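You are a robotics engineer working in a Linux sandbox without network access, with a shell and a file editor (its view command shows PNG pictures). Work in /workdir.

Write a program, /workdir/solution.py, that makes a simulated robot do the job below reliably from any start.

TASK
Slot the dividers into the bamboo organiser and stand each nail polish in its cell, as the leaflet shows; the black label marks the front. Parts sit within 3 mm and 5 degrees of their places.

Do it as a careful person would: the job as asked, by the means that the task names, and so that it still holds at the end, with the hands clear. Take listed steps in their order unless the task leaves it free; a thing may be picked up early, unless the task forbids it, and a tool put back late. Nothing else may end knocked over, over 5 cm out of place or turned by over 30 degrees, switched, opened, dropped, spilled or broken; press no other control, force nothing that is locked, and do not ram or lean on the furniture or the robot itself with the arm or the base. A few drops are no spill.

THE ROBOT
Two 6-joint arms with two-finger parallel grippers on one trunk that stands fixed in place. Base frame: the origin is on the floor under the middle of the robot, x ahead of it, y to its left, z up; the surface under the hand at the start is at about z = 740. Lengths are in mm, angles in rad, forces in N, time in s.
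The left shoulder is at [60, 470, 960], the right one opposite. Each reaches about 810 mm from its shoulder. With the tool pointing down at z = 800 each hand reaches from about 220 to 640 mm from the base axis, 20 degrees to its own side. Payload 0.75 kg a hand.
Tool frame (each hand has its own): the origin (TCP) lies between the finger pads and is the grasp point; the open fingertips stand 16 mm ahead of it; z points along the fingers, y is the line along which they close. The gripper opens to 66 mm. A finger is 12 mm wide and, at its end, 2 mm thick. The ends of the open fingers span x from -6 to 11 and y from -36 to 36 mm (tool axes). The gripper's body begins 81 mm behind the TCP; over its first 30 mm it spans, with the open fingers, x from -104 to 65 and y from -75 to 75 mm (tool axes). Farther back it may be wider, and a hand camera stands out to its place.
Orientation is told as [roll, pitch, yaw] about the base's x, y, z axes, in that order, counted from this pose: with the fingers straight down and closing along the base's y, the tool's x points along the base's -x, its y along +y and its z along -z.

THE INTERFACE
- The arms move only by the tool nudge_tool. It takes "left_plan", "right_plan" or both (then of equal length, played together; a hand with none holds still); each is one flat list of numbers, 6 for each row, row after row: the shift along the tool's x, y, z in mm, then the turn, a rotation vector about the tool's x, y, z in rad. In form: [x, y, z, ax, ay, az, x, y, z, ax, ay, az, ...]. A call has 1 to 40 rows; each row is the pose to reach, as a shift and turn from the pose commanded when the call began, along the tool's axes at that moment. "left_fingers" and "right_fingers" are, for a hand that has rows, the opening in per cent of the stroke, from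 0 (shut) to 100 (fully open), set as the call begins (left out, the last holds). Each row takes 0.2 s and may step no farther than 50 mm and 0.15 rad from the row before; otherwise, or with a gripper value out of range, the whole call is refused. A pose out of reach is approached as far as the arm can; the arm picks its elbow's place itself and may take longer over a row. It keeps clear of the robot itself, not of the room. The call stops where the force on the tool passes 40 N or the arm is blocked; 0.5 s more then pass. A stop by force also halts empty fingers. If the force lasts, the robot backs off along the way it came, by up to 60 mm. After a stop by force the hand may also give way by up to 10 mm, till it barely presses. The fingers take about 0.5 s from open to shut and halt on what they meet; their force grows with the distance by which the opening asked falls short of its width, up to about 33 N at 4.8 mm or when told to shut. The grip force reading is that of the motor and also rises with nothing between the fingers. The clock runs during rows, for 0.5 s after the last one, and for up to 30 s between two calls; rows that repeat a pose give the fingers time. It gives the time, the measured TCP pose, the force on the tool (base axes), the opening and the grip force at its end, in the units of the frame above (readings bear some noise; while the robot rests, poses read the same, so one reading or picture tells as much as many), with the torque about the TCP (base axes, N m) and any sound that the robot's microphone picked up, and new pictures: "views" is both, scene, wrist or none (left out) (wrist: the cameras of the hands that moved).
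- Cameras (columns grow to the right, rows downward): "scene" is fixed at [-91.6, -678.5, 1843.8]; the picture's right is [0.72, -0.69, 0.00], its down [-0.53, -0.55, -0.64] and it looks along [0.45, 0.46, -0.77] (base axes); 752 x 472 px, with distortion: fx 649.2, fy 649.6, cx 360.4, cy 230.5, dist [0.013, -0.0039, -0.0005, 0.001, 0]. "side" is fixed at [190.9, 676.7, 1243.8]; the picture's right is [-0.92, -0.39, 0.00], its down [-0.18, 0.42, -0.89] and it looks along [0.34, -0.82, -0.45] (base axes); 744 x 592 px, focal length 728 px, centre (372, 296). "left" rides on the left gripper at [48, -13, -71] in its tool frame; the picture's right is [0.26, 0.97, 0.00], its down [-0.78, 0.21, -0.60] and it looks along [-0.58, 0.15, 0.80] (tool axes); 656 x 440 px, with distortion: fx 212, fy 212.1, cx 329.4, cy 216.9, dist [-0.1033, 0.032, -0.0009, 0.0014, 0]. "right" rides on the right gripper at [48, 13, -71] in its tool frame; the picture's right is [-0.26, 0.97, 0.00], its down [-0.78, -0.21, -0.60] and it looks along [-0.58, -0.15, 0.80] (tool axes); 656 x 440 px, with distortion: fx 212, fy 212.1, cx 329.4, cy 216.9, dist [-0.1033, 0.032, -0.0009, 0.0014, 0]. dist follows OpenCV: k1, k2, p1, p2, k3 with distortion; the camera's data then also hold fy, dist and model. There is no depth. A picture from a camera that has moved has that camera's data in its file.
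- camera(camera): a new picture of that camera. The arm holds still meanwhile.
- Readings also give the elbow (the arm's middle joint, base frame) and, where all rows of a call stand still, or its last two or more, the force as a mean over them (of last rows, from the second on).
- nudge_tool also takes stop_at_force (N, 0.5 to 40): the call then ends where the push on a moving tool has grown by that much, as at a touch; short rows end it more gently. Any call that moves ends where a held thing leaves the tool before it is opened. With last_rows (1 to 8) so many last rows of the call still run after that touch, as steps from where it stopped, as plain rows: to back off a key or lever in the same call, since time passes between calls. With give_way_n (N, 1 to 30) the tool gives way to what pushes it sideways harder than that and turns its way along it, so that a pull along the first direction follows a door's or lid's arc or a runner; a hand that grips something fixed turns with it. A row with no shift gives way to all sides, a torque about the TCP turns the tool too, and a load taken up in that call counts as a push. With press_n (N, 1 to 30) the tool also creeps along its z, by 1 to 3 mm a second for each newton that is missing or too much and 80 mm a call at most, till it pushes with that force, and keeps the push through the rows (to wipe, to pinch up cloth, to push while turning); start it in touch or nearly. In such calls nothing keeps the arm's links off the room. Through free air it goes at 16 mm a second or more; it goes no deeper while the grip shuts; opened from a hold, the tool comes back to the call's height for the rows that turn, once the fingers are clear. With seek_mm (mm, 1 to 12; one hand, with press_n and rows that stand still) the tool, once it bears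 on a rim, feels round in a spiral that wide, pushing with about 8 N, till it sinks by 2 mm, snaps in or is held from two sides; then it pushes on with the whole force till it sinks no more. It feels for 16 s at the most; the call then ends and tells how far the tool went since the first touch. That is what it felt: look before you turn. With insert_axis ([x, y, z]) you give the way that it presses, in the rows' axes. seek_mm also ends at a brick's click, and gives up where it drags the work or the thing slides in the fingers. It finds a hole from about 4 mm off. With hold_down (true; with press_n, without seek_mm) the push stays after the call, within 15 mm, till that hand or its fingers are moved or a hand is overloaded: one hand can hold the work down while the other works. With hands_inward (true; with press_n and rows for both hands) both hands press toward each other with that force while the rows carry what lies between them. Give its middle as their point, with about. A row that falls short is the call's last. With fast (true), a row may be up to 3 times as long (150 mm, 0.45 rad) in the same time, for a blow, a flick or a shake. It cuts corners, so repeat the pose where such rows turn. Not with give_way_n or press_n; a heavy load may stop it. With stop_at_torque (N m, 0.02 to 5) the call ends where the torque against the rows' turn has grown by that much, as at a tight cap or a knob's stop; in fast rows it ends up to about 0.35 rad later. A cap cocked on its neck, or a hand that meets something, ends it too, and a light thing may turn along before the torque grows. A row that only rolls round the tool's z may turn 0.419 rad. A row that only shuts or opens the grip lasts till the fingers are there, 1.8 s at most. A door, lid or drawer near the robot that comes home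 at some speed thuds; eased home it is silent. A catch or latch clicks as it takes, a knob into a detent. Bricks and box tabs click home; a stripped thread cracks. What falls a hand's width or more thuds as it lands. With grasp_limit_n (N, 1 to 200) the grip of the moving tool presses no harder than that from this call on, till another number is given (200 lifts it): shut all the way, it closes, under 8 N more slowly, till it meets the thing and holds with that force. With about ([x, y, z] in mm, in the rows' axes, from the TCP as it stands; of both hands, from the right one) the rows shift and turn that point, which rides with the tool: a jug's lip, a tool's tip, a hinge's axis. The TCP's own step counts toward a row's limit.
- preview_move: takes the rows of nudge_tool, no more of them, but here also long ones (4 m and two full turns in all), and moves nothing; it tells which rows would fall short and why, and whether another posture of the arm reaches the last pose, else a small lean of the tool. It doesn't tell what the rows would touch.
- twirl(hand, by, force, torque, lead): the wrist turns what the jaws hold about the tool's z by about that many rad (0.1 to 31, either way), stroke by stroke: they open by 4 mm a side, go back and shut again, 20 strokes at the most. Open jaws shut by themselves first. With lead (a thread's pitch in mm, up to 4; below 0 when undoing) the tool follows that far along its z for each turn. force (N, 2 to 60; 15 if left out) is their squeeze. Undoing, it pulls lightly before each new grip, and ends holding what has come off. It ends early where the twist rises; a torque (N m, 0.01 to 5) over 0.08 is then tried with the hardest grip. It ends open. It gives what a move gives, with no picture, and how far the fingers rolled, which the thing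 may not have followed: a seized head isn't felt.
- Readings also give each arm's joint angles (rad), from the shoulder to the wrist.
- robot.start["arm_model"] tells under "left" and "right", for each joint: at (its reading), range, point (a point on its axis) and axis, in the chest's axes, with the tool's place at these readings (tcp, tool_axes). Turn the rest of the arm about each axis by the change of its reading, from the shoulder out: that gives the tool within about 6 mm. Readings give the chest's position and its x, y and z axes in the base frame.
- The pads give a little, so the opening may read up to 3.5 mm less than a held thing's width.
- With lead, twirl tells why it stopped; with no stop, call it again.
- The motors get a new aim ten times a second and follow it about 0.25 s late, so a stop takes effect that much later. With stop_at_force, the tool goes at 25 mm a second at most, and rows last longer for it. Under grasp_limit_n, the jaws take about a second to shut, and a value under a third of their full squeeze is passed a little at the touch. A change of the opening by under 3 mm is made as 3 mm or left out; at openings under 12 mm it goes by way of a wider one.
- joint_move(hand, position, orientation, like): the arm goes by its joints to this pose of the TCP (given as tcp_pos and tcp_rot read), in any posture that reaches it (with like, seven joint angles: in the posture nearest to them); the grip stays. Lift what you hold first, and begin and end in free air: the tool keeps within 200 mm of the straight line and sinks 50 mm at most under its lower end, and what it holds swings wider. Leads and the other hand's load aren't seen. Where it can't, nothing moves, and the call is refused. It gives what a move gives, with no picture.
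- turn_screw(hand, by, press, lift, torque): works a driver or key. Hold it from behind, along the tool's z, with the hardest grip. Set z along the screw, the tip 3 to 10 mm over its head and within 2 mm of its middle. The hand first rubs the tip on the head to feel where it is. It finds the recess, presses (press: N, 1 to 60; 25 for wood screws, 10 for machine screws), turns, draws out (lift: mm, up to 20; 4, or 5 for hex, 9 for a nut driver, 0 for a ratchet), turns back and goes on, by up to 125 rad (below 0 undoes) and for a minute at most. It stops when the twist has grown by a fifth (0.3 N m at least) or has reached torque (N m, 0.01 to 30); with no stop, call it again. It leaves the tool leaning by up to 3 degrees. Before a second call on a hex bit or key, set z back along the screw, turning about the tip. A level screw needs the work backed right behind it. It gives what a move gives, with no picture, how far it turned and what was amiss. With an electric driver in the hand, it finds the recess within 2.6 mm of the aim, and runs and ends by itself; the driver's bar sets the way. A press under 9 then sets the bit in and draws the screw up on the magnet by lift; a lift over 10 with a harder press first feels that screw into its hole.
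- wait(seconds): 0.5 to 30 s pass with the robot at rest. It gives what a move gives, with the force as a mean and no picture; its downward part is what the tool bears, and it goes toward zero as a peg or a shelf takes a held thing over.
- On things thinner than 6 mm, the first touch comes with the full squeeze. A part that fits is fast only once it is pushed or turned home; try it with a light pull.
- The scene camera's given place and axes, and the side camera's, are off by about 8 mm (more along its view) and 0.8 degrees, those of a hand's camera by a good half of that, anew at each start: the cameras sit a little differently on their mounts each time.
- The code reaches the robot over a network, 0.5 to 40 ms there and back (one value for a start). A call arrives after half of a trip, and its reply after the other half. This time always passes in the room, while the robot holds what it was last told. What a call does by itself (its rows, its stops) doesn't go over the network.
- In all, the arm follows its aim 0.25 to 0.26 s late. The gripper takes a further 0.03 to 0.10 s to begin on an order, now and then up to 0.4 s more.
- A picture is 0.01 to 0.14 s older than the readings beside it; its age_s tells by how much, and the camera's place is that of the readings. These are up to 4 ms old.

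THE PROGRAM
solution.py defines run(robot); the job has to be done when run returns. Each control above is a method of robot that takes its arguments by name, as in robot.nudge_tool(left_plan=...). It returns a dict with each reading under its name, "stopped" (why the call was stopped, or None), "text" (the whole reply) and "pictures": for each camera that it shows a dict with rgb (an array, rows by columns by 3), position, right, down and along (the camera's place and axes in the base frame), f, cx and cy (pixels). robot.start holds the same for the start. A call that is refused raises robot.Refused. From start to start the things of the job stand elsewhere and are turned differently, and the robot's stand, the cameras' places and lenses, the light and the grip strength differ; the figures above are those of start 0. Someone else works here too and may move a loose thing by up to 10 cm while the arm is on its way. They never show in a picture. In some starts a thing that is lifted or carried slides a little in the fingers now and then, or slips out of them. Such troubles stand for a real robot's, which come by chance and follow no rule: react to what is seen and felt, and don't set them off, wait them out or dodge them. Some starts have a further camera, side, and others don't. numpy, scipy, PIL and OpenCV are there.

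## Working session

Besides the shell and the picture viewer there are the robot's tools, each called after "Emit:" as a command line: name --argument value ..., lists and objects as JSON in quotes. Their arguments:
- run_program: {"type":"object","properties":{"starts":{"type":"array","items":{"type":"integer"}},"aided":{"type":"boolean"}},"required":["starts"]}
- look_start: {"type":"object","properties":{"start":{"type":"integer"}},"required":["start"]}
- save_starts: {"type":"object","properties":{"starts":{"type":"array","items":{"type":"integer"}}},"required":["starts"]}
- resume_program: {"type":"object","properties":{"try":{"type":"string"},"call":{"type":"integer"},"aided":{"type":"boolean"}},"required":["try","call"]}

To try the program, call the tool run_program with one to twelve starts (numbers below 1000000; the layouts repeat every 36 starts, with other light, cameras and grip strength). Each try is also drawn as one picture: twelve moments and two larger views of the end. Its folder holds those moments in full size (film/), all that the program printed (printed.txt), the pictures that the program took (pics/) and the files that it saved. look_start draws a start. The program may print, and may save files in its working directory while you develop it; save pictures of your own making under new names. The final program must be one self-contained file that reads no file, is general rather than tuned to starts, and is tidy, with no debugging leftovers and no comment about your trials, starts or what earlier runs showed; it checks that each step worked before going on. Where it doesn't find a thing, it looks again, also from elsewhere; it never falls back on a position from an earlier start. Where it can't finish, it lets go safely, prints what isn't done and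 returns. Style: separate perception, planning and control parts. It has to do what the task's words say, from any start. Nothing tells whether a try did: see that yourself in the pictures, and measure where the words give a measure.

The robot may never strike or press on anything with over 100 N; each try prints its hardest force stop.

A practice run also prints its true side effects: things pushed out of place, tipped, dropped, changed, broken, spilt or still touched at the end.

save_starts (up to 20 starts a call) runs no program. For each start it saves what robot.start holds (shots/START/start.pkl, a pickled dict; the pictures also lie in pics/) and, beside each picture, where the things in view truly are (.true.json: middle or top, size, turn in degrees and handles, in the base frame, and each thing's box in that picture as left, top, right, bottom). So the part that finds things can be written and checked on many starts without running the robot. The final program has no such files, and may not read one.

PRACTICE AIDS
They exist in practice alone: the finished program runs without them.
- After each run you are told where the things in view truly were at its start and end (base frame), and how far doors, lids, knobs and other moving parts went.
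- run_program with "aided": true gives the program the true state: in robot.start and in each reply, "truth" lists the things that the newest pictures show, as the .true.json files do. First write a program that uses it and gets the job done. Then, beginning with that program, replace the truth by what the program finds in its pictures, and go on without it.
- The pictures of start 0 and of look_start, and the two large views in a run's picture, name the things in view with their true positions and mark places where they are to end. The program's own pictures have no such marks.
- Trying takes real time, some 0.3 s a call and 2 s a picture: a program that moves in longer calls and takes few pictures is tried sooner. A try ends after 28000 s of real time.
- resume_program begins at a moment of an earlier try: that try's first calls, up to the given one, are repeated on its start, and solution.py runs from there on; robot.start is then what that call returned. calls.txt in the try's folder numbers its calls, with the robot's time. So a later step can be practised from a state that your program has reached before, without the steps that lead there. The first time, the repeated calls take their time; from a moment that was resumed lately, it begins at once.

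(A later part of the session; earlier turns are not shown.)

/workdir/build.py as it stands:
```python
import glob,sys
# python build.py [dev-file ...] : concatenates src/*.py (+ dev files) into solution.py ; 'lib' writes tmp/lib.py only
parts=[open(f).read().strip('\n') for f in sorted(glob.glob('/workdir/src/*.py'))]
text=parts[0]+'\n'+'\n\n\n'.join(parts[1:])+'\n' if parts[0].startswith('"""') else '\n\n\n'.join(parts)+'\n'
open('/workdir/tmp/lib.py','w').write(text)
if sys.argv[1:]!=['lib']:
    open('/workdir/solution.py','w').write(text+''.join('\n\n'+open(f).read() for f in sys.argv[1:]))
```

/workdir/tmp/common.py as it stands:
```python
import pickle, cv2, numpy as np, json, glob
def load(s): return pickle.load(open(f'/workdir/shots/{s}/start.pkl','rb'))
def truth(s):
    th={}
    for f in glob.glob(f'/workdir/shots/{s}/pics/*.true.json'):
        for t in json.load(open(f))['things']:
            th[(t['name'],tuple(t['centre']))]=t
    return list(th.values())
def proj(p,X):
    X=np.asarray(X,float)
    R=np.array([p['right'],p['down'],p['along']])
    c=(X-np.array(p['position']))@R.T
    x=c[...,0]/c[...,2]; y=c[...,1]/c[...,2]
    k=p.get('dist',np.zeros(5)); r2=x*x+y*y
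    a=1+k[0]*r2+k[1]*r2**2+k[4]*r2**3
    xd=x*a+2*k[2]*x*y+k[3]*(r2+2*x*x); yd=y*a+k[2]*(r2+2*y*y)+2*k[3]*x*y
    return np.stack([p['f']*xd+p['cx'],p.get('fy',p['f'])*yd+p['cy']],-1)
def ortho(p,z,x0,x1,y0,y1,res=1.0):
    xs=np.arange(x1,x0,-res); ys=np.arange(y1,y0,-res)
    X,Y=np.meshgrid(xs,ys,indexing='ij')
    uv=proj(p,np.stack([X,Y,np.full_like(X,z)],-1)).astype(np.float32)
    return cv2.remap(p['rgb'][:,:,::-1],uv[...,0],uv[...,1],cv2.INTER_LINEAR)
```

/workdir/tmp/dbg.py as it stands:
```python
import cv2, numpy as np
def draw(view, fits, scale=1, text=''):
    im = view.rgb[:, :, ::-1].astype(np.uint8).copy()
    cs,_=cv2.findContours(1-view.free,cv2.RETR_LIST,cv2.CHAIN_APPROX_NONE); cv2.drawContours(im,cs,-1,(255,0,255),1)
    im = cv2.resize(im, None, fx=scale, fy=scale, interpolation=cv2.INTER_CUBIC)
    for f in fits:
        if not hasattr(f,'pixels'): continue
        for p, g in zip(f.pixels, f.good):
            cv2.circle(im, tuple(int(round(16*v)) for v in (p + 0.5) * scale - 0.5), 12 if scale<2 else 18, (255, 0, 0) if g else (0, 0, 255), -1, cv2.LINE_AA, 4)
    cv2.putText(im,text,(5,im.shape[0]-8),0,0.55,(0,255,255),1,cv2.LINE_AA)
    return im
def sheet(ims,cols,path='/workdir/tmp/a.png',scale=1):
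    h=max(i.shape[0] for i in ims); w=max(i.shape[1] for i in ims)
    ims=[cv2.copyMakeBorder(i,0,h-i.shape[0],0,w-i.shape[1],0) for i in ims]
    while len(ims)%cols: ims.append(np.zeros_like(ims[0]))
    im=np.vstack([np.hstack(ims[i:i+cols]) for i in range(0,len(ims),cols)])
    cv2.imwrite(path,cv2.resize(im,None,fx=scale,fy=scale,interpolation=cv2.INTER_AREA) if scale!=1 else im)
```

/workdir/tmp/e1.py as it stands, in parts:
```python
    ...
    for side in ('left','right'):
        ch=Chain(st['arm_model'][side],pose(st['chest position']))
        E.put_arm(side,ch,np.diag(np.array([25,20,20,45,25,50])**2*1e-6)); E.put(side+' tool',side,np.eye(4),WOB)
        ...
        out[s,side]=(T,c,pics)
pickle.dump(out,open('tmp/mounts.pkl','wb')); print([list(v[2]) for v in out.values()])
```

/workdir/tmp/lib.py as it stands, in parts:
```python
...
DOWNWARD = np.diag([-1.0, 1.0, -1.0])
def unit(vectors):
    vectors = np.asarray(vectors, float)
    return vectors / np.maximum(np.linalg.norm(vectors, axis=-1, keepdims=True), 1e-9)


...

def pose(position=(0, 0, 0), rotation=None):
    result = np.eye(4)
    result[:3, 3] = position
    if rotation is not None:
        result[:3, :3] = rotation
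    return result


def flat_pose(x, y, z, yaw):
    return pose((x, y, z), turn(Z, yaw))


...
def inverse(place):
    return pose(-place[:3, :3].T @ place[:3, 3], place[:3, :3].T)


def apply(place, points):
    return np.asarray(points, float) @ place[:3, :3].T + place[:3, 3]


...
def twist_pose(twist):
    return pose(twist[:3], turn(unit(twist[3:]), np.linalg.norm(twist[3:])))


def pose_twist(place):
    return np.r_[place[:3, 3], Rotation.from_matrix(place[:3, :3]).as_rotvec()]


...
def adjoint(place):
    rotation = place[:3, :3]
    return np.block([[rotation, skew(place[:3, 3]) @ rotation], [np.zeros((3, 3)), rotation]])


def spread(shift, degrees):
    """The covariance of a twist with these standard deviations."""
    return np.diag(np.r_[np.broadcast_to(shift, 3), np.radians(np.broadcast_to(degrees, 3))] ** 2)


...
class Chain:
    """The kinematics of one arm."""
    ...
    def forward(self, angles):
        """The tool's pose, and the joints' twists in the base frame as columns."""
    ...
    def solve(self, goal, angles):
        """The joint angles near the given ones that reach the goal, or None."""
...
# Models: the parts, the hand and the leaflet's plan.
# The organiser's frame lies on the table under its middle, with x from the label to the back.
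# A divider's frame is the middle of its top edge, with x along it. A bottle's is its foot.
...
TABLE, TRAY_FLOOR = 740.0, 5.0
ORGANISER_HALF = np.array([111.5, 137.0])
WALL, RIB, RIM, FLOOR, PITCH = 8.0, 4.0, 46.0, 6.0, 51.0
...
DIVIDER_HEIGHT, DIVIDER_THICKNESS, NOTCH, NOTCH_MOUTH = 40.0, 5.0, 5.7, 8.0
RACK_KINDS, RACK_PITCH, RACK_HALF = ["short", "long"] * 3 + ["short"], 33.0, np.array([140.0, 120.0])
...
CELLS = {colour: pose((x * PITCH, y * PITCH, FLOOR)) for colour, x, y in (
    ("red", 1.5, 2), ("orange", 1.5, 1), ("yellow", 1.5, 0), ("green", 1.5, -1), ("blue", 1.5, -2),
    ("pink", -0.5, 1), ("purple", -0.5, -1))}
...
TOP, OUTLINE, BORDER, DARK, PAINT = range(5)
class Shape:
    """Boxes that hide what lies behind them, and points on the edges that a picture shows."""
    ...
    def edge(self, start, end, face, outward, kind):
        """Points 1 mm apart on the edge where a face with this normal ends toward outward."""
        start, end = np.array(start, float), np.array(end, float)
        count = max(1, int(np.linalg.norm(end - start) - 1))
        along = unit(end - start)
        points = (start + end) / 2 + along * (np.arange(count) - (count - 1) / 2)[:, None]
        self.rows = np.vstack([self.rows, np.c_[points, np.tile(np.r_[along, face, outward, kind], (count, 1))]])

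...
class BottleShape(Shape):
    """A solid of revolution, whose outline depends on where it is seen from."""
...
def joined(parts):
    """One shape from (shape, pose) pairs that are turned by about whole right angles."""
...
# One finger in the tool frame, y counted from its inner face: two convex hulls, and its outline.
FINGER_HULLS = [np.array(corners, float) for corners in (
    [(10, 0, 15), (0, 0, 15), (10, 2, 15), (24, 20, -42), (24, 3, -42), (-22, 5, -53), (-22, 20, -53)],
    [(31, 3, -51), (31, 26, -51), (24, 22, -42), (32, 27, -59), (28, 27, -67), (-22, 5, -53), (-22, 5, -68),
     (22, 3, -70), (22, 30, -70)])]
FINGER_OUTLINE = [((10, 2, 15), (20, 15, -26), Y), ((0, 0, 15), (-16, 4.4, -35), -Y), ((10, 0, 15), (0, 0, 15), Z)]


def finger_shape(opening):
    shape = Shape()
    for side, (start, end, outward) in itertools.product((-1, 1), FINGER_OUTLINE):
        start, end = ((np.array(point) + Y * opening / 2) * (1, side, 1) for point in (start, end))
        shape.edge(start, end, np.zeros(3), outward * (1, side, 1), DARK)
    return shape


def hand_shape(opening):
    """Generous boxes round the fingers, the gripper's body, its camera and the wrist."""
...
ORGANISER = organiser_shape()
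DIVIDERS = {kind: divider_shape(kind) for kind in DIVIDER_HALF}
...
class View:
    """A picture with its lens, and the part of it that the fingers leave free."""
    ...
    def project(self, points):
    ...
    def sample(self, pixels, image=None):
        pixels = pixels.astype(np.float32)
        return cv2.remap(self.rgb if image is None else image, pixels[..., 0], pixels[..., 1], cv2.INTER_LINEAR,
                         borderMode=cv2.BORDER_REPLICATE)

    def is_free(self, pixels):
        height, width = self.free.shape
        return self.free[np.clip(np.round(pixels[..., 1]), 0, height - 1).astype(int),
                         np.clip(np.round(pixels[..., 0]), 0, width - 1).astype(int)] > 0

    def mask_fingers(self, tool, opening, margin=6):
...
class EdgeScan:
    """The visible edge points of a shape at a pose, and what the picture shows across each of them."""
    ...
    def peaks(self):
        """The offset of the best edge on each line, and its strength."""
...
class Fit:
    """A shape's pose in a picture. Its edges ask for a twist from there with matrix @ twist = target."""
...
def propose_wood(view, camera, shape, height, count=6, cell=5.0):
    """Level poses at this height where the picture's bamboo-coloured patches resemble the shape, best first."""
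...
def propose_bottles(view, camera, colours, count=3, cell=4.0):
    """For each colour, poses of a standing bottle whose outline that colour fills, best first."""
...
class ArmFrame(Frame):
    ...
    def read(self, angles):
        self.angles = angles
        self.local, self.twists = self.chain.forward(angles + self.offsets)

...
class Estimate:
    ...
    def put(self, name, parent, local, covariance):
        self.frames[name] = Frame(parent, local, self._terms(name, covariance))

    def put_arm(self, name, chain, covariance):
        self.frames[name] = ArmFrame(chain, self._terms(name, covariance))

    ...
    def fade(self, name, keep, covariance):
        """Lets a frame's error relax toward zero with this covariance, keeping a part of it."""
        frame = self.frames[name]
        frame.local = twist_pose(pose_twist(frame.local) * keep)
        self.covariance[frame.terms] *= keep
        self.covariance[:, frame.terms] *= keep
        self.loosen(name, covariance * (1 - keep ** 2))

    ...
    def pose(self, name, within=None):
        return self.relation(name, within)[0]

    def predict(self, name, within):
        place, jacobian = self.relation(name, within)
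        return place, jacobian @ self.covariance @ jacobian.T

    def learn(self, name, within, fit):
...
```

```bash
cd /workdir; cat > tmp/e2.py <<'E'
import sys,time,pickle; sys.path.insert(0,'tmp')
import lib
from lib import *
from dbg import *
from scipy.optimize import least_squares
np.set_printoptions(precision=2,suppress=True,linewidth=200)
D=pickle.load(open('tmp/mounts.pkl','rb')); keys=list(D)
P0=np.array([[a,b] for a,b,_ in FINGER_OUTLINE],float); P=P0.copy()
M={k:D[k][0] for k in keys}
def shape_for(P,w,only=None):
    lib.FINGER_OUTLINE=[(P[i,0],P[i,1],o) for i,o in enumerate((Y,-Y,Z))]
    return finger_shape(w)
for it in range(5):
    obs=[]; ims=[]
    for k in keys:
        for w,p in D[k][2].items():
            if 0.5<w<5 or 6.2<w<20 or w<0.5: continue
            v=View(p,'c'); f=Fit(v,shape_for(P,w),M[k],adjoint(M[k])@spread(2 if it<2 else .5,1 if it<2 else .3)@adjoint(M[k]).T,[])
            if w>60: ims.append(draw(v,[f],2)[220:800,200:1100])
            for side in(-1,1):
              for i,o in enumerate((Y,-Y,Z)):
                sh=Shape(); a,b=((P[i,j]+Y*w/2)*(1,side,1) for j in (0,1)); sh.edge(a,b,np.zeros(3),o*(1,side,1),DARK)
                sc=EdgeScan(v,sh,f.pose,[],3,2.0)
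                if sc.count<2: continue
                off,stg=sc.peaks(); t=unit(sc.pixels[-1]-sc.pixels[0]); n=t[::-1]*(1,-1)
                inw=v.project(apply(f.pose,a-0.2*o*(1,side,1)))-v.project(apply(f.pose,a)); n=n*np.sign(n@inw)
                px=(sc.pixels+off[:,None]*n)[stg>0.4]
                if len(px)<2: continue
                K=np.array([[v.focal[0],0,v.centre[0]],[0,v.focal[1],v.centre[1]],[0,0,1]])
                r=cv2.undistortPointsIter(px[:,None],K,v.distortion,None,None,(3,50,1e-9))[:,0]
                obs.append((keys.index(k),w,side,i,np.c_[r,np.ones(len(r))]))
    Ls=[np.linalg.inv(np.linalg.cholesky(D[k][1])) for k in keys]
    def res(x,parts=False):
        Pp=P0+x[:18].reshape(3,2,3); out=[]
        Ms=[twist_pose(x[18+6*j:24+6*j]*[1,1,1,.01,.01,.01])@D[k][0] for j,k in enumerate(keys)]
        for j,w,side,i,r in obs:
            a,b=apply(Ms[j],(Pp[i]+Y*w/2)*(1,side,1)); n=np.cross(a,b); out.append(r@n/np.hypot(n[0],n[1])*212*(1 if i==2 else .5))
        if parts: return out,Pp,Ms
        return np.concatenate([np.tanh(np.concatenate(out)),x[:18]/6]+[Ls[j]@(x[18+6*j:24+6*j]*[1,1,1,.01,.01,.01]) for j in range(8)])
    x=least_squares(res,np.r_[(P-P0).ravel(),np.concatenate([pose_twist(M[k]@inverse(D[k][0]))/[1,1,1,.01,.01,.01] for k in keys])],max_nfev=15).x
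    out,P,Ms=res(x,True); M=dict(zip(keys,Ms))
    print(it,[np.median(np.abs(np.concatenate([o for o,b in zip(out,obs) if b[3]==i])))*(1 if i==2 else 2) for i in range(3)])
print(P)
for k in keys: print(k,pose_twist(inverse(D[k][0])@M[k])*[1,1,1,57,57,57])
sheet(ims[:6],2)
E
time python tmp/e2.py
```

```text
0 [np.float64(3.8651493478709584), np.float64(1.7995594150473724), np.float64(0.5993146911710401)]
1 [np.float64(3.87294648755691), np.float64(1.7970169014882953), np.float64(0.5999806295069053)]
2 [np.float64(3.849192109178529), np.float64(1.6605390658888677), np.float64(0.5880207314048893)]
3 [np.float64(3.8517147231335325), np.float64(1.6613671414350002), np.float64(0.5873176114521953)]
4 [np.float64(3.8538283216090443), np.float64(1.6601942514988441), np.float64(0.5829392556758706)]
[[[ 10.    2.   15. ]
  [ 20.   15.  -26. ]]

 [[ -0.   -0.   15. ]
  [-16.    4.4 -35. ]]

 [[ 10.   -0.   15. ]
  [  0.   -0.   15. ]]]
(0, 'left') [-0.  0. -0.  0.  0.  0.]
(0, 'right') [-0.  0. -0.  0.  0.  0.]
(30, 'left') [-0. -0. -0.  0.  0.  0.]
(30, 'right') [-0.  0.  0.  0.  0.  0.]
(4, 'left') [-0. -0. -0.  0.  0.  0.]
(4, 'right') [0. 0. 0. 0. 0. 0.]
(11, 'left') [-0. -0. -0.  0.  0.  0.]
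(11, 'right') [-0.  0.  0.  0.  0.  0.]
real	0m5.805s
user	0m8.627s
sys	0m0.390s
```

View /workdir/tmp/a.png

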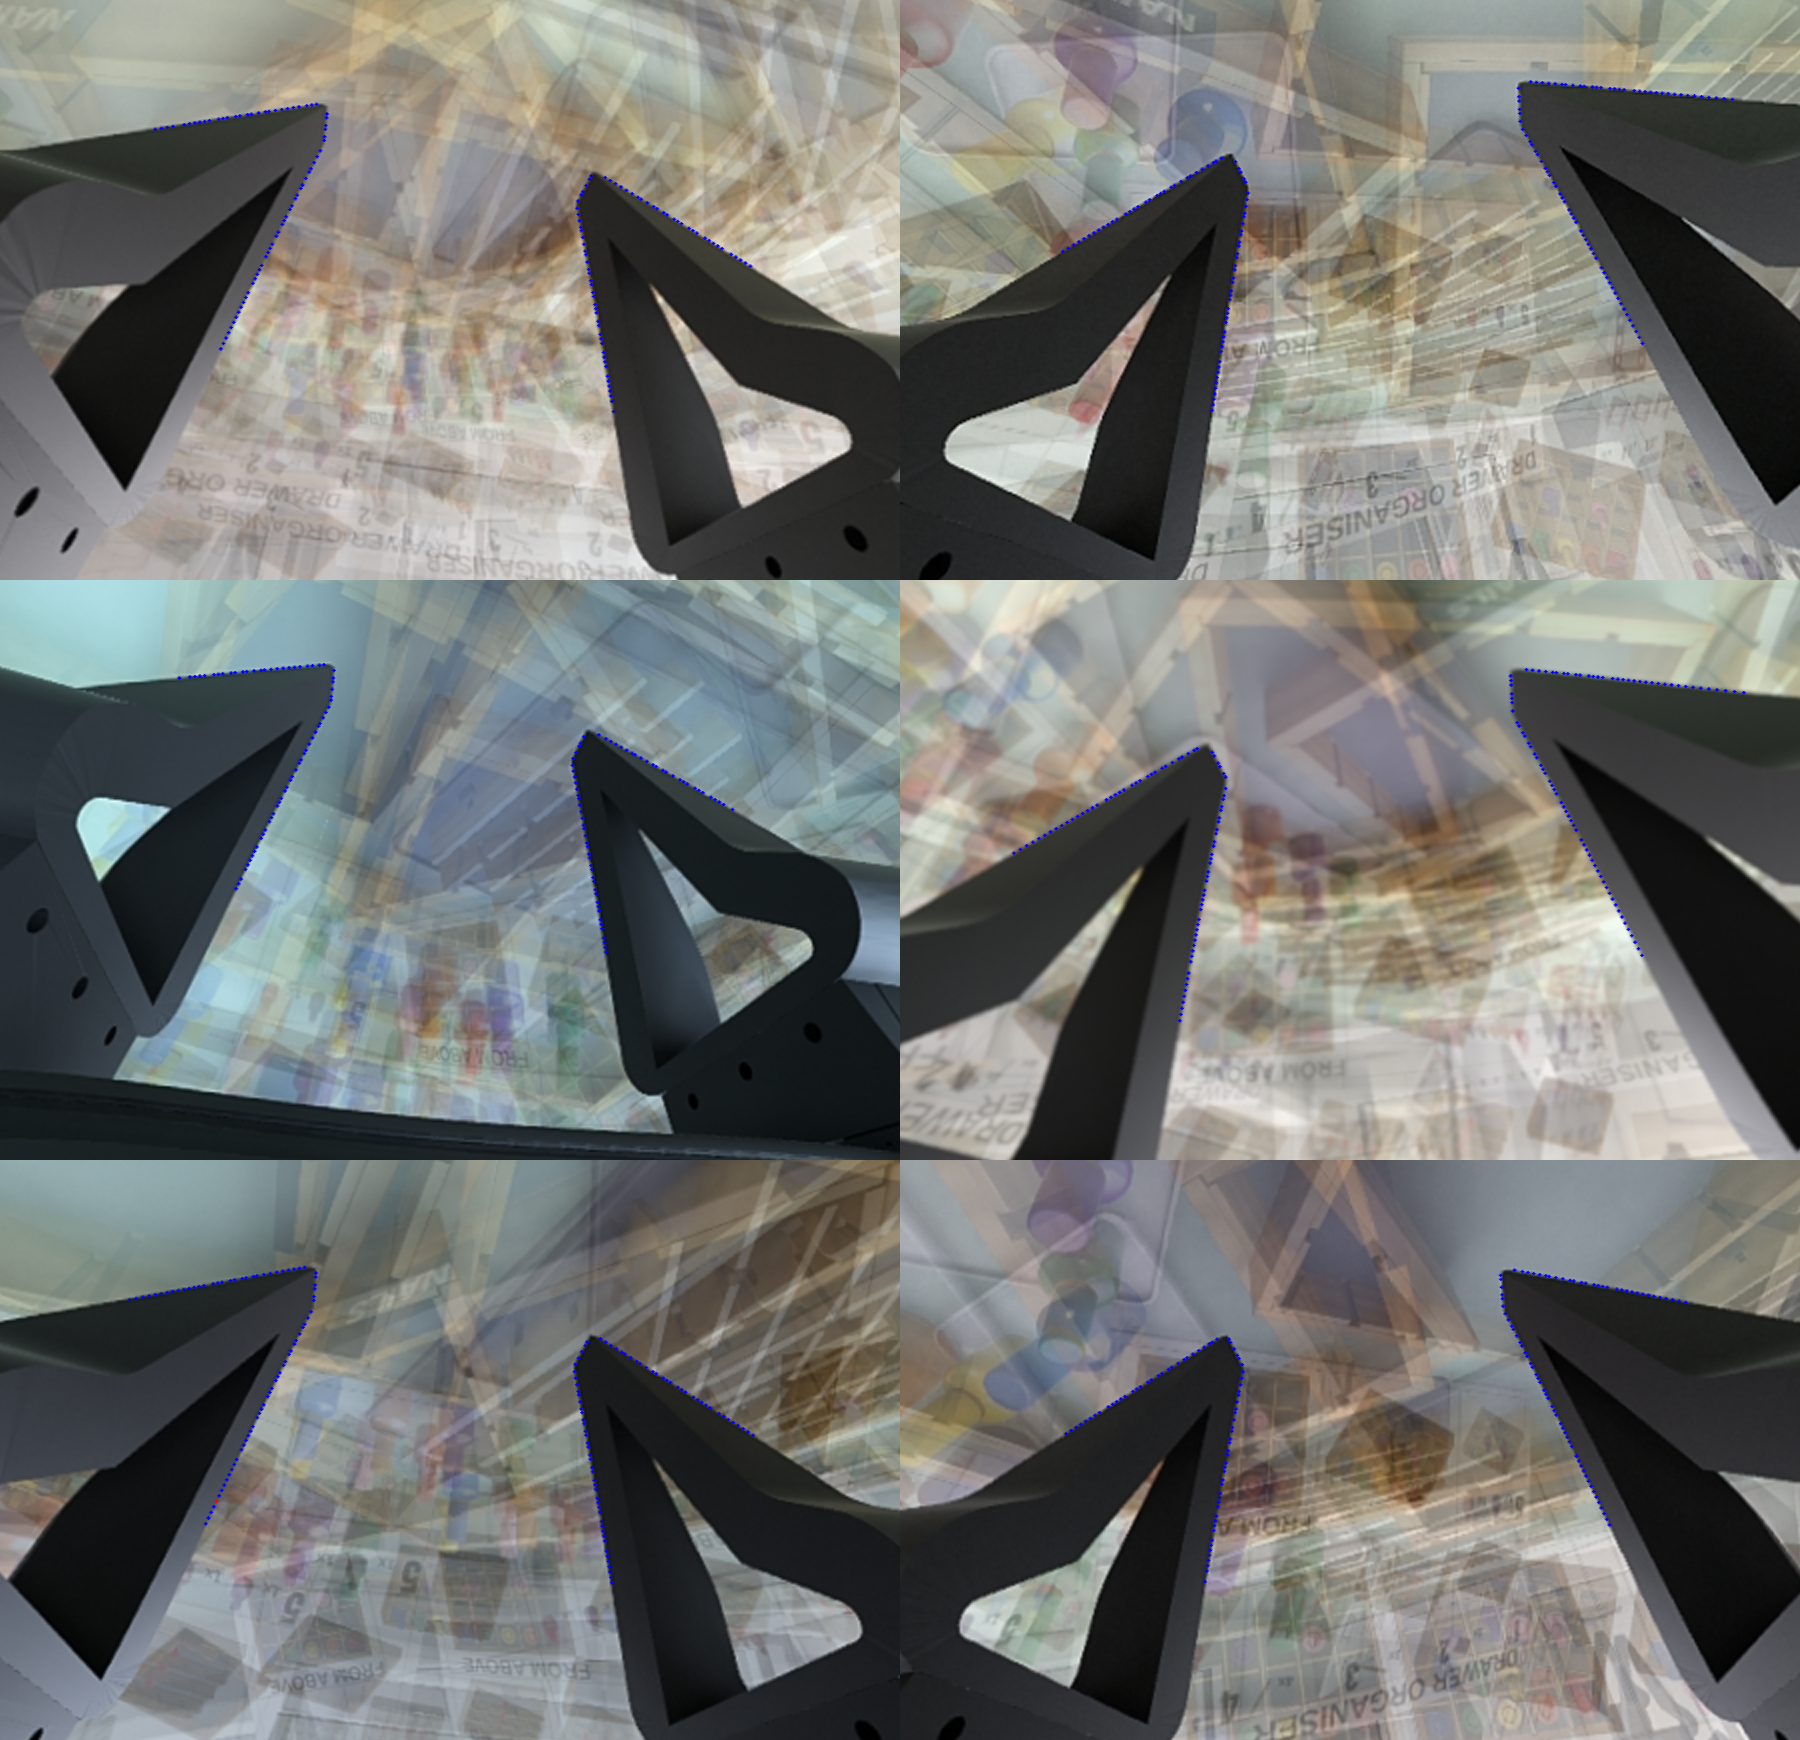

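```bash
cd /workdir; python - <<'E'
s=open('tmp/e2.py').read()
s=s.replace("np.tanh(np.concatenate(out))","(np.concatenate(out) if it<1 else np.arcsinh(np.concatenate(out)*3)/3)")
s=s.replace("x=least_squares(res,np.r_[","x=least_squares(res,0.05+np.r_[").replace("max_nfev=15","max_nfev=30,x_scale=1.0")
open('tmp/e2.py','w').write(s)
E
time python tmp/e2.py
```

```text
0 [np.float64(0.1157231389354806), np.float64(0.26587658862842223), np.float64(0.30513684803502383)]
1 [np.float64(0.0925187281423113), np.float64(0.1568493468331471), np.float64(0.10260076414859251)]
2 [np.float64(0.0901838717403087), np.float64(0.13975602647779584), np.float64(0.10042232193163461)]
3 [np.float64(0.09034314148149498), np.float64(0.14160105987350513), np.float64(0.10400846557356555)]
4 [np.float64(0.08998149431741514), np.float64(0.14071573659205597), np.float64(0.10113607019053902)]
[[[  8.38   2.28  14.8 ]
  [ 16.32  19.64 -24.7 ]]

 [[ -1.38  -0.09  15.5 ]
  [-19.39   5.01 -33.7 ]]

 [[  9.97   0.09  15.72]
  [ -0.01  -0.11  15.27]]]
(0, 'left') [-0.56  0.46 -0.07  0.01  0.03  0.55]
(0, 'right') [0.04 0.19 0.73 0.01 0.01 0.14]
(30, 'left') [0.09 0.21 0.9  0.01 0.01 0.  ]
(30, 'right') [ 0.13  0.52 -0.55  0.01 -0.02  0.64]
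(4, 'left') [ 0.24  0.27  0.78 -0.01  0.01  0.21]
(4, 'right') [-0.65  0.09 -0.77 -0.    0.01  0.15]
(11, 'left') [ 0.33  0.02 -1.02  0.01 -0.05  0.38]
(11, 'right') [ 0.09  0.17 -0.55  0.   -0.01 -0.03]
real	0m16.984s
user	0m24.037s
sys	0m0.369s
```

```bash
cd /workdir; python - <<'E'
s=open('src/20_models.py').read()
a=s.index('FINGER_HULLS = ['); b=s.index('def finger_shape')
s=s[:a]+'''FINGER_HULLS = [np.array(corners, float) for corners in (
    [(8.4, 0, 15.6), (-1.4, 0, 15.5), (8.4, 2.3, 14.8), (20, 27, -42), (22, 3, -42), (-26, 7, -53), (-22, 22, -53)],
    [(31, 3, -51), (31, 26, -51), (24, 26, -42), (32, 28, -59), (28, 28, -67), (-26, 6, -53), (-26, 6, -68),
     (22, 3, -70), (22, 30, -70)])]
FINGER_OUTLINE = [((8.4, 2.3, 14.8), (16.3, 19.65, -24.7), Y), ((-1.4, -0.1, 15.5), (-19.4, 5.0, -33.7), -Y),
                  ((8.4, 0.05, 15.65), (-1.4, -0.1, 15.2), Z)]


'''+s[b:]
open('src/20_models.py','w').write(s)
E
python build.py lib
cat > tmp/e3.py <<'E'
import sys,time,pickle; sys.path.insert(0,'tmp')
from lib import *
from common import load,truth
np.set_printoptions(precision=1,suppress=True,linewidth=200)
for s in range(0,36):
    st=load(s); print(s,np.round(st['left_tcp_pos']).astype(int),np.round(st['right_tcp_pos']).astype(int),np.array(st['left_tcp_rot'])[2].round(1),np.array(st['right_tcp_rot'])[2].round(1),end=' | ' if s%2==0 else '\n')
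rows=[]
for s in (0,30,4,11):
    st,L=pickle.load(open(f'runs/004_start{s}/log.pkl','rb'))
    for side in('left','right'):
        ch=Chain(st['arm_model'][side],pose((0,0,960))); qp=np.array(st[side+'_joint angles'])[Chain.JOINTS]
        for sd,p,R,o in L:
            if sd!=side: continue
            q=np.array(o[side+'_joint angles'])[Chain.JOINTS]; a=ch.solve(pose(p,R),q)
            if a is not None and np.abs(q-a).max()<0.06:
                T,tw=ch.forward(q); w=apply(T,ch.wrist); c=apply(T,ch.wrist/2)
                vz=lambda pt: (tw[:3]+np.cross(tw[3:].T,pt).T)[2]
                rows.append((s,side=='left',(q-a)*1e3,q-qp,vz(c)))
            qp=q
lag=np.array([r[2] for r in rows]); dq=np.array([r[3] for r in rows]); lev=np.array([r[4] for r in rows])/1000; key=np.array([r[0]*2+r[1] for r in rows])
for j in range(6):
    m=np.abs(dq[:,j])>0.01; sg=np.sign(dq[m,j]); A=np.c_[sg*0+1,-lev[m,j],-sg,-sg*np.abs(lev[m,j])]
    x=np.linalg.lstsq(A[:,1:],lag[m,j],rcond=1e-2)[0]
    print(j,m.sum(),'lever',lev[m,j].mean().round(2),'g/lever,f,f/lever',x,'rms',(lag[m,j]-A[:,1:]@x).std().round(1),'by arm f',np.array([np.mean((-sg*(lag[m,j]-x[0]*A[:,1]))[key[m]==k]) for k in np.unique(key)]),'bias',np.array([np.mean((lag[m,j]-A[:,1:]@x)[key[m]==k]) for k in np.unique(key)]))
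E
python tmp/e3.py
```

```text
0 [ 284   59 1079] [ 378 -178  988] 0.0 0.0 | 1 [ 333  709 1008] [ 320 -726 1067] 0.0 0.0
2 [ 362  209 1040] [ 370 -658  993] 0.0 -0.0 | 3 [ 315  730 1033] [ 339 -706 1071] 0.0 0.0
4 [ 311  169 1076] [ 337 -107  986] -0.0 0.0 | 5 [335 706 996] [ 326 -136 1017] 0.0 0.0
6 [ 326  138 1003] [ 386 -162  987] -0.0 0.0 | 7 [ 429  254 1001] [ 323 -145 1054] -0.0 0.0
8 [ 313  166 1083] [ 339 -705 1068] 0.0 0.0 | 9 [ 271  105 1075] [ 367 -202 1020] 0.0 0.0
10 [ 310  172 1073] [ 389 -154  960] -0.0 0.0 | 11 [439 298 994] [341 -94 982] 0.0 0.0
12 [ 371  194 1036] [ 326 -137 1040] -0.0 0.0 | 13 [317 725 989] [ 318 -157 1077] 0.0 0.0
14 [ 318  157 1071] [ 338 -104  993] 0.0 0.0 | 15 [ 295  749 1078] [ 354 -683 1025] 0.0 0.0
16 [ 316  728 1055] [ 333 -119 1021] 0.0 0.0 | 17 [417 766 978] [ 324 -144 1054] 0.0 0.0
18 [375 184 986] [ 358 -678 1024] 0.0 0.0 | 19 [ 330  128 1001] [ 337 -110 1046] -0.0 0.0
20 [372 190 989] [ 340  -97 1007] -0.0 0.0 | 21 [ 364  206 1046] [ 390 -151  961] 0.0 0.0
22 [ 374  188 1020] [ 331 -125 1012] -0.0 0.0 | 23 [312 728 948] [ 338 -704 1019] 0.0 -0.0
24 [ 355  222 1063] [ 346  -76 1014] -0.0 0.0 | 25 [ 358  215 1036] [ 354 -684 1024] 0.0 0.0
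26 [358 674 950] [ 349 -231 1085] 0.0 0.0 | 27 [ 363  208 1040] [ 338 -104 1030] 0.0 0.0
28 [ 322  149 1057] [ 352 -684  970] -0.0 -0.0 | 29 [ 319  155 1061] [ 337 -106 1023] 0.0 0.0
30 [ 358  216 1051] [ 279  -77 1054] 0.0 0.0 | 31 [ 348   68 1025] [ 375 -186 1010] 0.0 0.0
32 [402 218 983] [ 278  -82 1070] -0.0 0.0 | 33 [ 368  200 1010] [ 400 -121  960] -0.0 0.0
34 [ 330  129 1056] [ 280  -75 1058] -0.0 0.0 | 35 [469 361 993] [346 -77 988] 0.0 0.0
0 186 lever 0.0 g/lever,f,f/lever [0.  1.8 0. ] rms 3.4 by arm f [2.8 1.1 1.8 0.8 1.6 2.4 1.5 2.6] bias [-1.5 -0.8  0.2 -0.8 -0.7  2.1 -2.8  0.5]
1 247 lever -0.52 g/lever,f,f/lever [15.   5.6 18.3] rms 10.9 by arm f [14.7 12.6 13.3 17.2 16.4 16.9 14.5 15.4] bias [ 0.  -5.6 -2.   2.  -2.6  3.  -3.3  5. ]
2 309 lever -0.3 g/lever,f,f/lever [-0.4 -8.3 43.1] rms 14.0 by arm f [4.5 5.9 5.7 5.  1.3 7.9 0.5 5.4] bias [-1.1  1.3  3.2 -5.1  7.6 -4.3  6.7 -5.2]
3 207 lever -0.0 g/lever,f,f/lever [23.5  0.5 11.9] rms 6.4 by arm f [ 2.2 -0.3  0.2  2.  -0.1  2.6 -1.8  0.4] bias [ 4.1  4.4  3.7  0.9  3.  -7.3  7.  -0. ]
4 333 lever -0.01 g/lever,f,f/lever [ 28.9   3.1 -19.7] rms 10.7 by arm f [2.8 3.1 2.5 2.4 1.4 3.7 3.7 3.1] bias [  0.9   1.2  -3.2   3.7  -4.8   4.7 -12.2   2.5]
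5 275 lever 0.0 g/lever,f,f/lever [-0.   2.4  0. ] rms 5.4 by arm f [4.2 1.2 1.9 2.1 1.5 4.7 1.6 2.5] bias [-2.7 -2.3 -1.3 -2.  -2.4  0.9 -1.6  0.1]
```

```bash
cd /workdir; cat > src/50_scene.py <<'E'
# --------------------------------------------------------------------------------------------------
# Perception, part 3: what stands where. Things are frames in the estimate that have a shape.
# --------------------------------------------------------------------------------------------------

SIDES = ("left", "right")
JOINT_OFFSETS = np.diag(np.array([0.025, 0.015, 0.015, 0.045, 0.025, 0.05]) ** 2)
WOBBLE = spread(0.7, 0.15)
DIVIDER_KINDS = {f"divider {i + 1}": kind for i, kind in enumerate(RACK_KINDS)}
RACK_PLACES = {name: pose((0, (i - 3) * RACK_PITCH, TRAY_FLOOR + DIVIDER_HEIGHT)) for i, name in enumerate(DIVIDER_KINDS)}


def level_spread(shift, degrees):
    return spread((shift, shift, 0.2), (0.05, 0.05, degrees))


def told_tool(reply, side):
    rotation = Rotation.from_euler("xyz", reply[f"{side}_tcp_rot"]).as_matrix()
    return pose(reply[f"{side}_tcp_pos"], rotation @ DOWNWARD)


def told_camera(picture):
    axes = np.array([picture["right"], picture["down"], picture["along"]]).T
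    return pose(picture["position"], Rotation.from_matrix(axes).as_matrix())


class Scene(Estimate):
    def __init__(self, start):
        super().__init__()
        self.chains, self.angles, self.opening, self.shapes = {}, {}, {}, {}
        self.put("table", None, pose((0, 0, TABLE)), spread((0, 0, 2), 0.05))
        chest = pose(start["chest position"], np.array(start["chest axes"]).T)
        for side in SIDES:
            self.chains[side] = Chain(start["arm_model"][side], chest)
            self.put_arm(f"{side} arm", self.chains[side], JOINT_OFFSETS)
            self.put(f"{side} tool", f"{side} arm", np.eye(4), WOBBLE)
            self.put(f"{side} fingers", f"{side} tool", np.eye(4), spread(0.2, 0.15))
            mount = inverse(told_tool(start, side)) @ told_camera(start["pictures"][side])
            self.put(f"{side} camera", f"{side} tool", mount, spread((4, 4, 7), 0.6))
        self.fixed_cameras = [name for name in start["pictures"] if name not in SIDES]
        for name in self.fixed_cameras:
            self.put(f"{name} camera", None, told_camera(start["pictures"][name]), spread((8, 8, 14), 0.8))
        self.read(start)

    def read(self, reply):
        """Takes over the joints' and the grippers' readings."""
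        for side in SIDES:
            angles = np.array(reply[f"{side}_joint angles"])[Chain.JOINTS]
            travel = np.abs(angles - self.angles.get(side, angles)).max()
            if travel > 0.0005:
                self.fade(f"{side} tool", 0.85 * np.exp(-travel / 0.3), WOBBLE)
            self.angles[side], self.opening[side] = angles, reply[f"{side}_gripper_width"]
            self.frames[f"{side} arm"].read(angles)

    def view(self, picture, camera, empty_handed=False):
        """A picture made ready for fitting; empty fingers in it tell how the camera sits on its hand."""
        view = View(picture, f"{camera} camera")
        if camera in SIDES:
            if empty_handed and self.opening[camera] > 15:
                fit = Fit(view, finger_shape(self.opening[camera]), *self.predict(f"{camera} fingers", view.camera), [])
                if fit.share > 0.6:
                    self.learn(f"{camera} fingers", view.camera, fit)
            view.mask_fingers(self.pose(f"{camera} tool", view.camera), self.opening[camera])
        return view

    def parent(self, name):
        return self.frames[name].parent

    def place(self, name, parent, where, covariance):
        """Puts a thing at a pose in the base frame, to move with the parent from now on."""
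        self.put(name, parent, inverse(self.pose(parent)) @ where, covariance)

    def members(self, name):
        """The things whose edges are fitted together under this name."""
        carried = [other for other in DIVIDER_KINDS if other in self.shapes and self.parent(other) == name]
        return carried + [name] * (name in self.shapes)

    def shape(self, name):
        members = self.members(name)
        if members == [name]:
            return self.shapes[name]
        return joined([(self.shapes[member], self.pose(member, name)) for member in members])

    def fit(self, view, name):
        members = self.members(name)
        others = [(shape, self.pose(other, view.camera)) for other, shape in self.shapes.items() if other not in members]
        others += [(hand_shape(self.opening[side]), self.pose(f"{side} tool", view.camera))
                   for side in SIDES if view.camera != f"{side} camera"]
        guess, covariance = self.predict(name, view.camera)
        return Fit(view, self.shape(name), guess, 1.5 * covariance, others)

    def track(self, view, name):
        """Refines a thing's pose: True if it is seen there, False if it is not, None if it is out of view."""
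        fit = self.fit(view, name)
        if fit.in_view < 15:
            return None
        if fit.share < 0.55:
            return False
        self.learn(name, view.camera, fit)
        return True

    def _try_poses(self, view, name, poses, covariance, least):
        """Puts a thing at the best of some proposed poses, if that fits well; else leaves all as it was."""
        before = dict(self.frames), self.covariance.copy()
        best = None
        for where in poses:
            self.place(name, "table", where, covariance)
            fit = self.fit(view, name)
            if fit.share > 0.6 and fit.count >= least and (best is None or fit.count * fit.share > best[0]):
                best = fit.count * fit.share, where, fit
        if best is None:
            self.frames, self.covariance = before
            return False
        self.place(name, "table", best[1], covariance)
        self.learn(name, view.camera, best[2])
        return True

    def find(self, view, name):
        """Searches the whole picture for a thing that stands on the table or on a tray."""
        camera = self.pose(view.camera)
        new = name not in self.frames
        if new:
            self._introduce(name)
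        if name in CELLS:
            found = self._try_poses(view, name, propose_bottles(view, camera, [name])[name],
                                    spread((5, 5, 2.5), (0.3, 0.3, 0)), 15)
        else:
            height = TABLE + (DIVIDER_HEIGHT + TRAY_FLOOR / 2) * (name in DIVIDER_KINDS)
            poses = propose_wood(view, camera, self.shape(name), height)
            if not new:
                poses = [nearest_half_turn(where, self.pose(name)) for where in poses]
            covariance = spread((14, 14, 2.5), (0.3, 0.3, 5)) if name in DIVIDER_KINDS else level_spread(14, 5)
            found = self._try_poses(view, name, poses, covariance, 30 if name in DIVIDER_KINDS else 80)
        if new and not found:
            for member in self.members(name):
                del self.shapes[member]
        return found

    def _introduce(self, name):
        self.put(name, "table", np.eye(4), np.zeros((6, 6)))
        if name == "rack":
            for divider, kind in DIVIDER_KINDS.items():
                self.put(divider, "rack", RACK_PLACES[divider], spread((0.7, 0.4, 0.2), (0.5, 0.1, 0.2)))
                self.shapes[divider] = DIVIDERS[kind]
        else:
            self.shapes[name] = BottleShape(name) if name in CELLS else ORGANISER

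    def knows(self, name):
        return name in self.frames and bool(self.members(name))

    def label_side(self, view):
        """1 if the label is seen on the organiser's front wall, -1 if on its back wall, else 0."""
        place, darkness = self.pose("organiser", view.camera), {}
        for side in (1, -1):
            x = -side * (ORGANISER_HALF[0] - WALL / 2)
            pixels = view.project(apply(place, [[(x, y, RIM) for y in (-19, -16, 16, 19)],
                                                [(x, y, RIM) for y in (-55, -45, 45, 55)]]))
            if view.is_free(pixels).all():
                middle, beside = np.median(view.sample(pixels)[..., 0], axis=1)
                darkness[side] = 1 - middle / beside
        side = max(darkness, key=darkness.get, default=0)
        return side if side and darkness[side] > 0.25 else 0


def nearest_half_turn(where, reference):
    """The pose, or the same turned by half a turn about its z, whichever is nearer to the reference."""
    return where if where[:3, 0] @ reference[:3, 0] >= 0 else where @ flat_pose(0, 0, 0, np.pi)
E
python - <<'E'
s=open('/workdir/src/50_scene.py').read()
s=s.replace("new = name not in self.frames","new = not self.knows(name)")
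open('/workdir/src/50_scene.py','w').write(s)
E
python build.py lib
cat > tmp/e4.py <<'E'
import sys,time,pickle; sys.path.insert(0,'tmp')
from lib import *
from dbg import *
from common import load,truth
np.set_printoptions(precision=1,suppress=True,linewidth=200)
ims=[]
for s in range(int(sys.argv[1]),int(sys.argv[2])):
    st=load(s); S=Scene(st); tr=truth(s); line=''
    org=[t for t in tr if 'organiser' in t['name']]; div=np.array([t['centre'] for t in tr if 'divider' in t['name']])
    for cam in ('scene',):
        v=S.view(st['pictures'][cam],cam,True); t=time.time(); fits=[]
        for n in ['organiser','rack']+list(CELLS):
            ok=S.find(v,n)
            if ok: f=S.fit(v,n); fits.append(f); line+=' %s %.2f/%d'%(n[:3],f.share,f.count)
            else: line+=' %s ---'%n[:3]
        print(s,cam,'%.1fs'%(time.time()-t),line, S.pose('organiser')[:2,3]-org[0]['centre'][:2] if org and S.knows('organiser') else '', S.pose('rack')[:2,3]-div.mean(0)[:2] if S.knows('rack') else '', S.label_side(v) if S.knows('organiser') else '')
        ims.append(draw(v,fits))
sheet(ims[:6],2)
E
python tmp/e4.py 0 14
```

```text
0 scene 2.6s  org 0.77/198 rac 0.88/224 red --- ora --- yel 0.67/20 gre --- blu --- pin --- pur --- [-11.6   7.2] [-14.9   8.1] 0
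1 scene 3.4s  org 0.98/353 rac 0.96/712 red 0.72/18 ora 0.92/24 yel 0.88/23 gre 0.92/23 blu 0.93/25 pin 0.83/19 pur 0.88/22  [ 0.6 11.9] 1
2 scene 2.5s  org 0.97/279 rac 0.88/360 red --- ora 0.68/17 yel 0.80/20 gre --- blu --- pin --- pur --- [-14.7  -6.5] [-17.7  -7.5] 1
3 scene 2.7s  org 0.92/224 rac 0.94/495 red 0.88/15 ora 0.83/15 yel 0.89/16 gre 0.89/16 blu 0.83/15 pin --- pur 0.89/16  [-6.7 16.5] 1
4 scene 2.6s  org 0.95/383 rac 0.90/242 red --- ora --- yel --- gre --- blu --- pin --- pur --- [-10.7   3.2] [-13.1   3.5] 1
5 scene 2.5s  org 0.99/242 rac 0.88/252 red --- ora --- yel --- gre --- blu --- pin --- pur --- [-8.9 -2.5] [-11.1  -1.9] 1
6 scene 2.9s  org 0.98/395 rac 0.90/153 red --- ora --- yel --- gre --- blu 0.77/33 pin --- pur --- [10. -1.] [11.1 -1.8] 1
7 scene 3.3s  org 0.99/476 rac 0.89/477 red --- ora --- yel --- gre --- blu 0.74/37 pin 0.57/30 pur --- [-4.8 -7.7] [-3.4 -7.6] 1
8 scene 3.4s  org 0.96/312 rac 0.91/753 red 0.89/17 ora 1.00/22 yel --- gre 0.95/21 blu 0.96/22 pin --- pur 1.00/22 [11.9 13.7] [ 7.3 14.2] 1
9 scene 2.8s  org 0.99/421 rac 0.88/377 red --- ora --- yel --- gre --- blu 0.63/27 pin --- pur --- [4.2 8.3] [6.9 7.8] 1
10 scene 2.7s  org 0.64/96 rac 0.90/480 red --- ora --- yel --- gre --- blu --- pin --- pur --- [ 13.4 -10.4] [16.4 -9.1] -1
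11 scene 2.5s  org 0.97/305 rac 0.90/391 red --- ora --- yel 0.65/22 gre --- blu --- pin --- pur --- [-1.1 -6. ] [-0.1 -5.8] 1
12 scene 3.1s  org 0.90/95 rac 0.97/782 red --- ora --- yel 0.85/22 gre --- blu --- pin --- pur --- [-10.8  24.5] [-8.5 24. ] 0
13 scene 2.4s  org 0.90/266 rac 0.90/412 red --- ora --- yel 0.75/18 gre --- blu 0.75/18 pin --- pur 0.76/16 [ -0.7 -15. ] [  0.3 -14.5] 1
```

```bash
cd /workdir; cat > tmp/e5.py <<'E'
import sys,time,pickle; sys.path.insert(0,'tmp')
from lib import *
from dbg import *
np.set_printoptions(precision=1,suppress=True,linewidth=200)
B={'blue':(-76,-223),'orange':(-12,-223),'purple':(52,-223),'green':(116,-223),'yellow':(-76,-297),'pink':(-12,-297),'red':(52,-297)}
ims=[]; sh={n:[] for n in B}
for s,oy in ((0,-140),(30,60),(4,-40),(11,10)):
    st,L=pickle.load(open(f'runs/004_start{s}/log.pkl','rb')); S=Scene(st); k=0
    for side,p,R,o in L:
        if not o['pictures'] or side!='right': continue
        S.read(o); v=S.view(o['pictures'][side],side,True); k+=1
        if not S.knows('organiser'):
            print('found',S.find(v,'organiser'))
            for n,(x,y) in B.items(): S._introduce(n); S.put(n,'organiser',pose((x,y,5)),spread(1,0.3))
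            continue
        S.track(v,'organiser'); fits=[]
        pr=propose_bottles(v,S.pose(v.camera),list(B)); line=''
        for n in B:
            f=S.fit(v,n); fits.append(f)
            if f.in_view>25: sh[n].append(f.share); line+=' %s %.2f/%d %s'%(n[:3],f.share,f.in_view,'%.0f'%np.linalg.norm(pr[n][0][:2,3]-S.pose(n)[:2,3]) if pr[n] else '-')
        if k%4==0: print(s,k,line)
        if k in (2,15): ims.append(draw(v,fits,2)[:600,:900])
print({n:np.percentile(v,[5,25,50]).round(2).tolist() for n,v in sh.items()})
sheet(ims[:6],2)
E
time python tmp/e5.py
```

```text
found True
0 4 
0 8  blu 0.44/63 5 ora 0.49/47 5 yel 0.43/67 11 pin 0.33/51 9 red 0.80/41 9
0 12 
0 16  blu 0.90/50 14 yel 0.93/28 4
0 20  ora 0.73/77 18 pur 0.76/51 6 gre 0.73/33 8 red 0.80/54 9
found True
30 4  blu 0.45/66 3 ora 0.38/58 13 pur 0.42/50 9 gre 0.47/34 12 yel 0.45/107 14 pin 0.13/75 11 red 0.68/59 15
30 8  ora 0.25/40 12 pur 0.31/61 10 gre 0.51/41 9
30 12 
30 16  blu 0.75/44 10 ora 0.39/56 11 pur 0.29/86 10 gre 0.43/89 10
30 20  pur 0.21/56 9 gre 0.30/64 11
found True
4 4  blu 0.87/53 13 ora 0.79/43 7 pur 0.77/31 18 yel 0.91/43 15 pin 0.71/41 18 red 0.89/27 8
4 8  pur 0.53/47 - gre 0.60/77 12
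4 12  blu 0.57/63 3 ora 0.41/66 7 pur 0.44/48 10 pin 0.47/86 13 red 0.67/64 13
4 16  blu 0.68/75 14 ora 0.64/58 11 pur 0.59/44 12 gre 0.77/31 18 yel 0.52/67 26 pin 0.55/69 13 red 0.81/57 13
4 20  blu 0.77/65 14 ora 0.72/50 16 yel 0.79/81 20 pin 0.55/40 24 red 0.86/35 18
found True
11 4  blu 0.87/62 12 yel 0.82/33 11
11 8  blu 0.58/38 9 yel 0.84/50 12
11 12  blu 0.65/26 6 ora 0.67/45 5 pur 0.60/40 2 gre 0.50/32 5 pin 0.61/28 13
11 16  blu 0.66/95 7 ora 0.65/66 15 pur 0.60/53 7 gre 0.55/29 9 red 0.61/46 11
11 20  pur 0.55/38 - gre 0.48/60 21
{'blue': [0.39, 0.52, 0.66], 'orange': [0.25, 0.38, 0.49], 'purple': [0.2, 0.33, 0.43], 'green': [0.3, 0.4, 0.48], 'yellow': [0.37, 0.52, 0.71], 'pink': [0.16, 0.28, 0.39], 'red': [0.38, 0.47, 0.61]}
real	0m35.845s
user	0m56.414s
sys	0m1.106s
```

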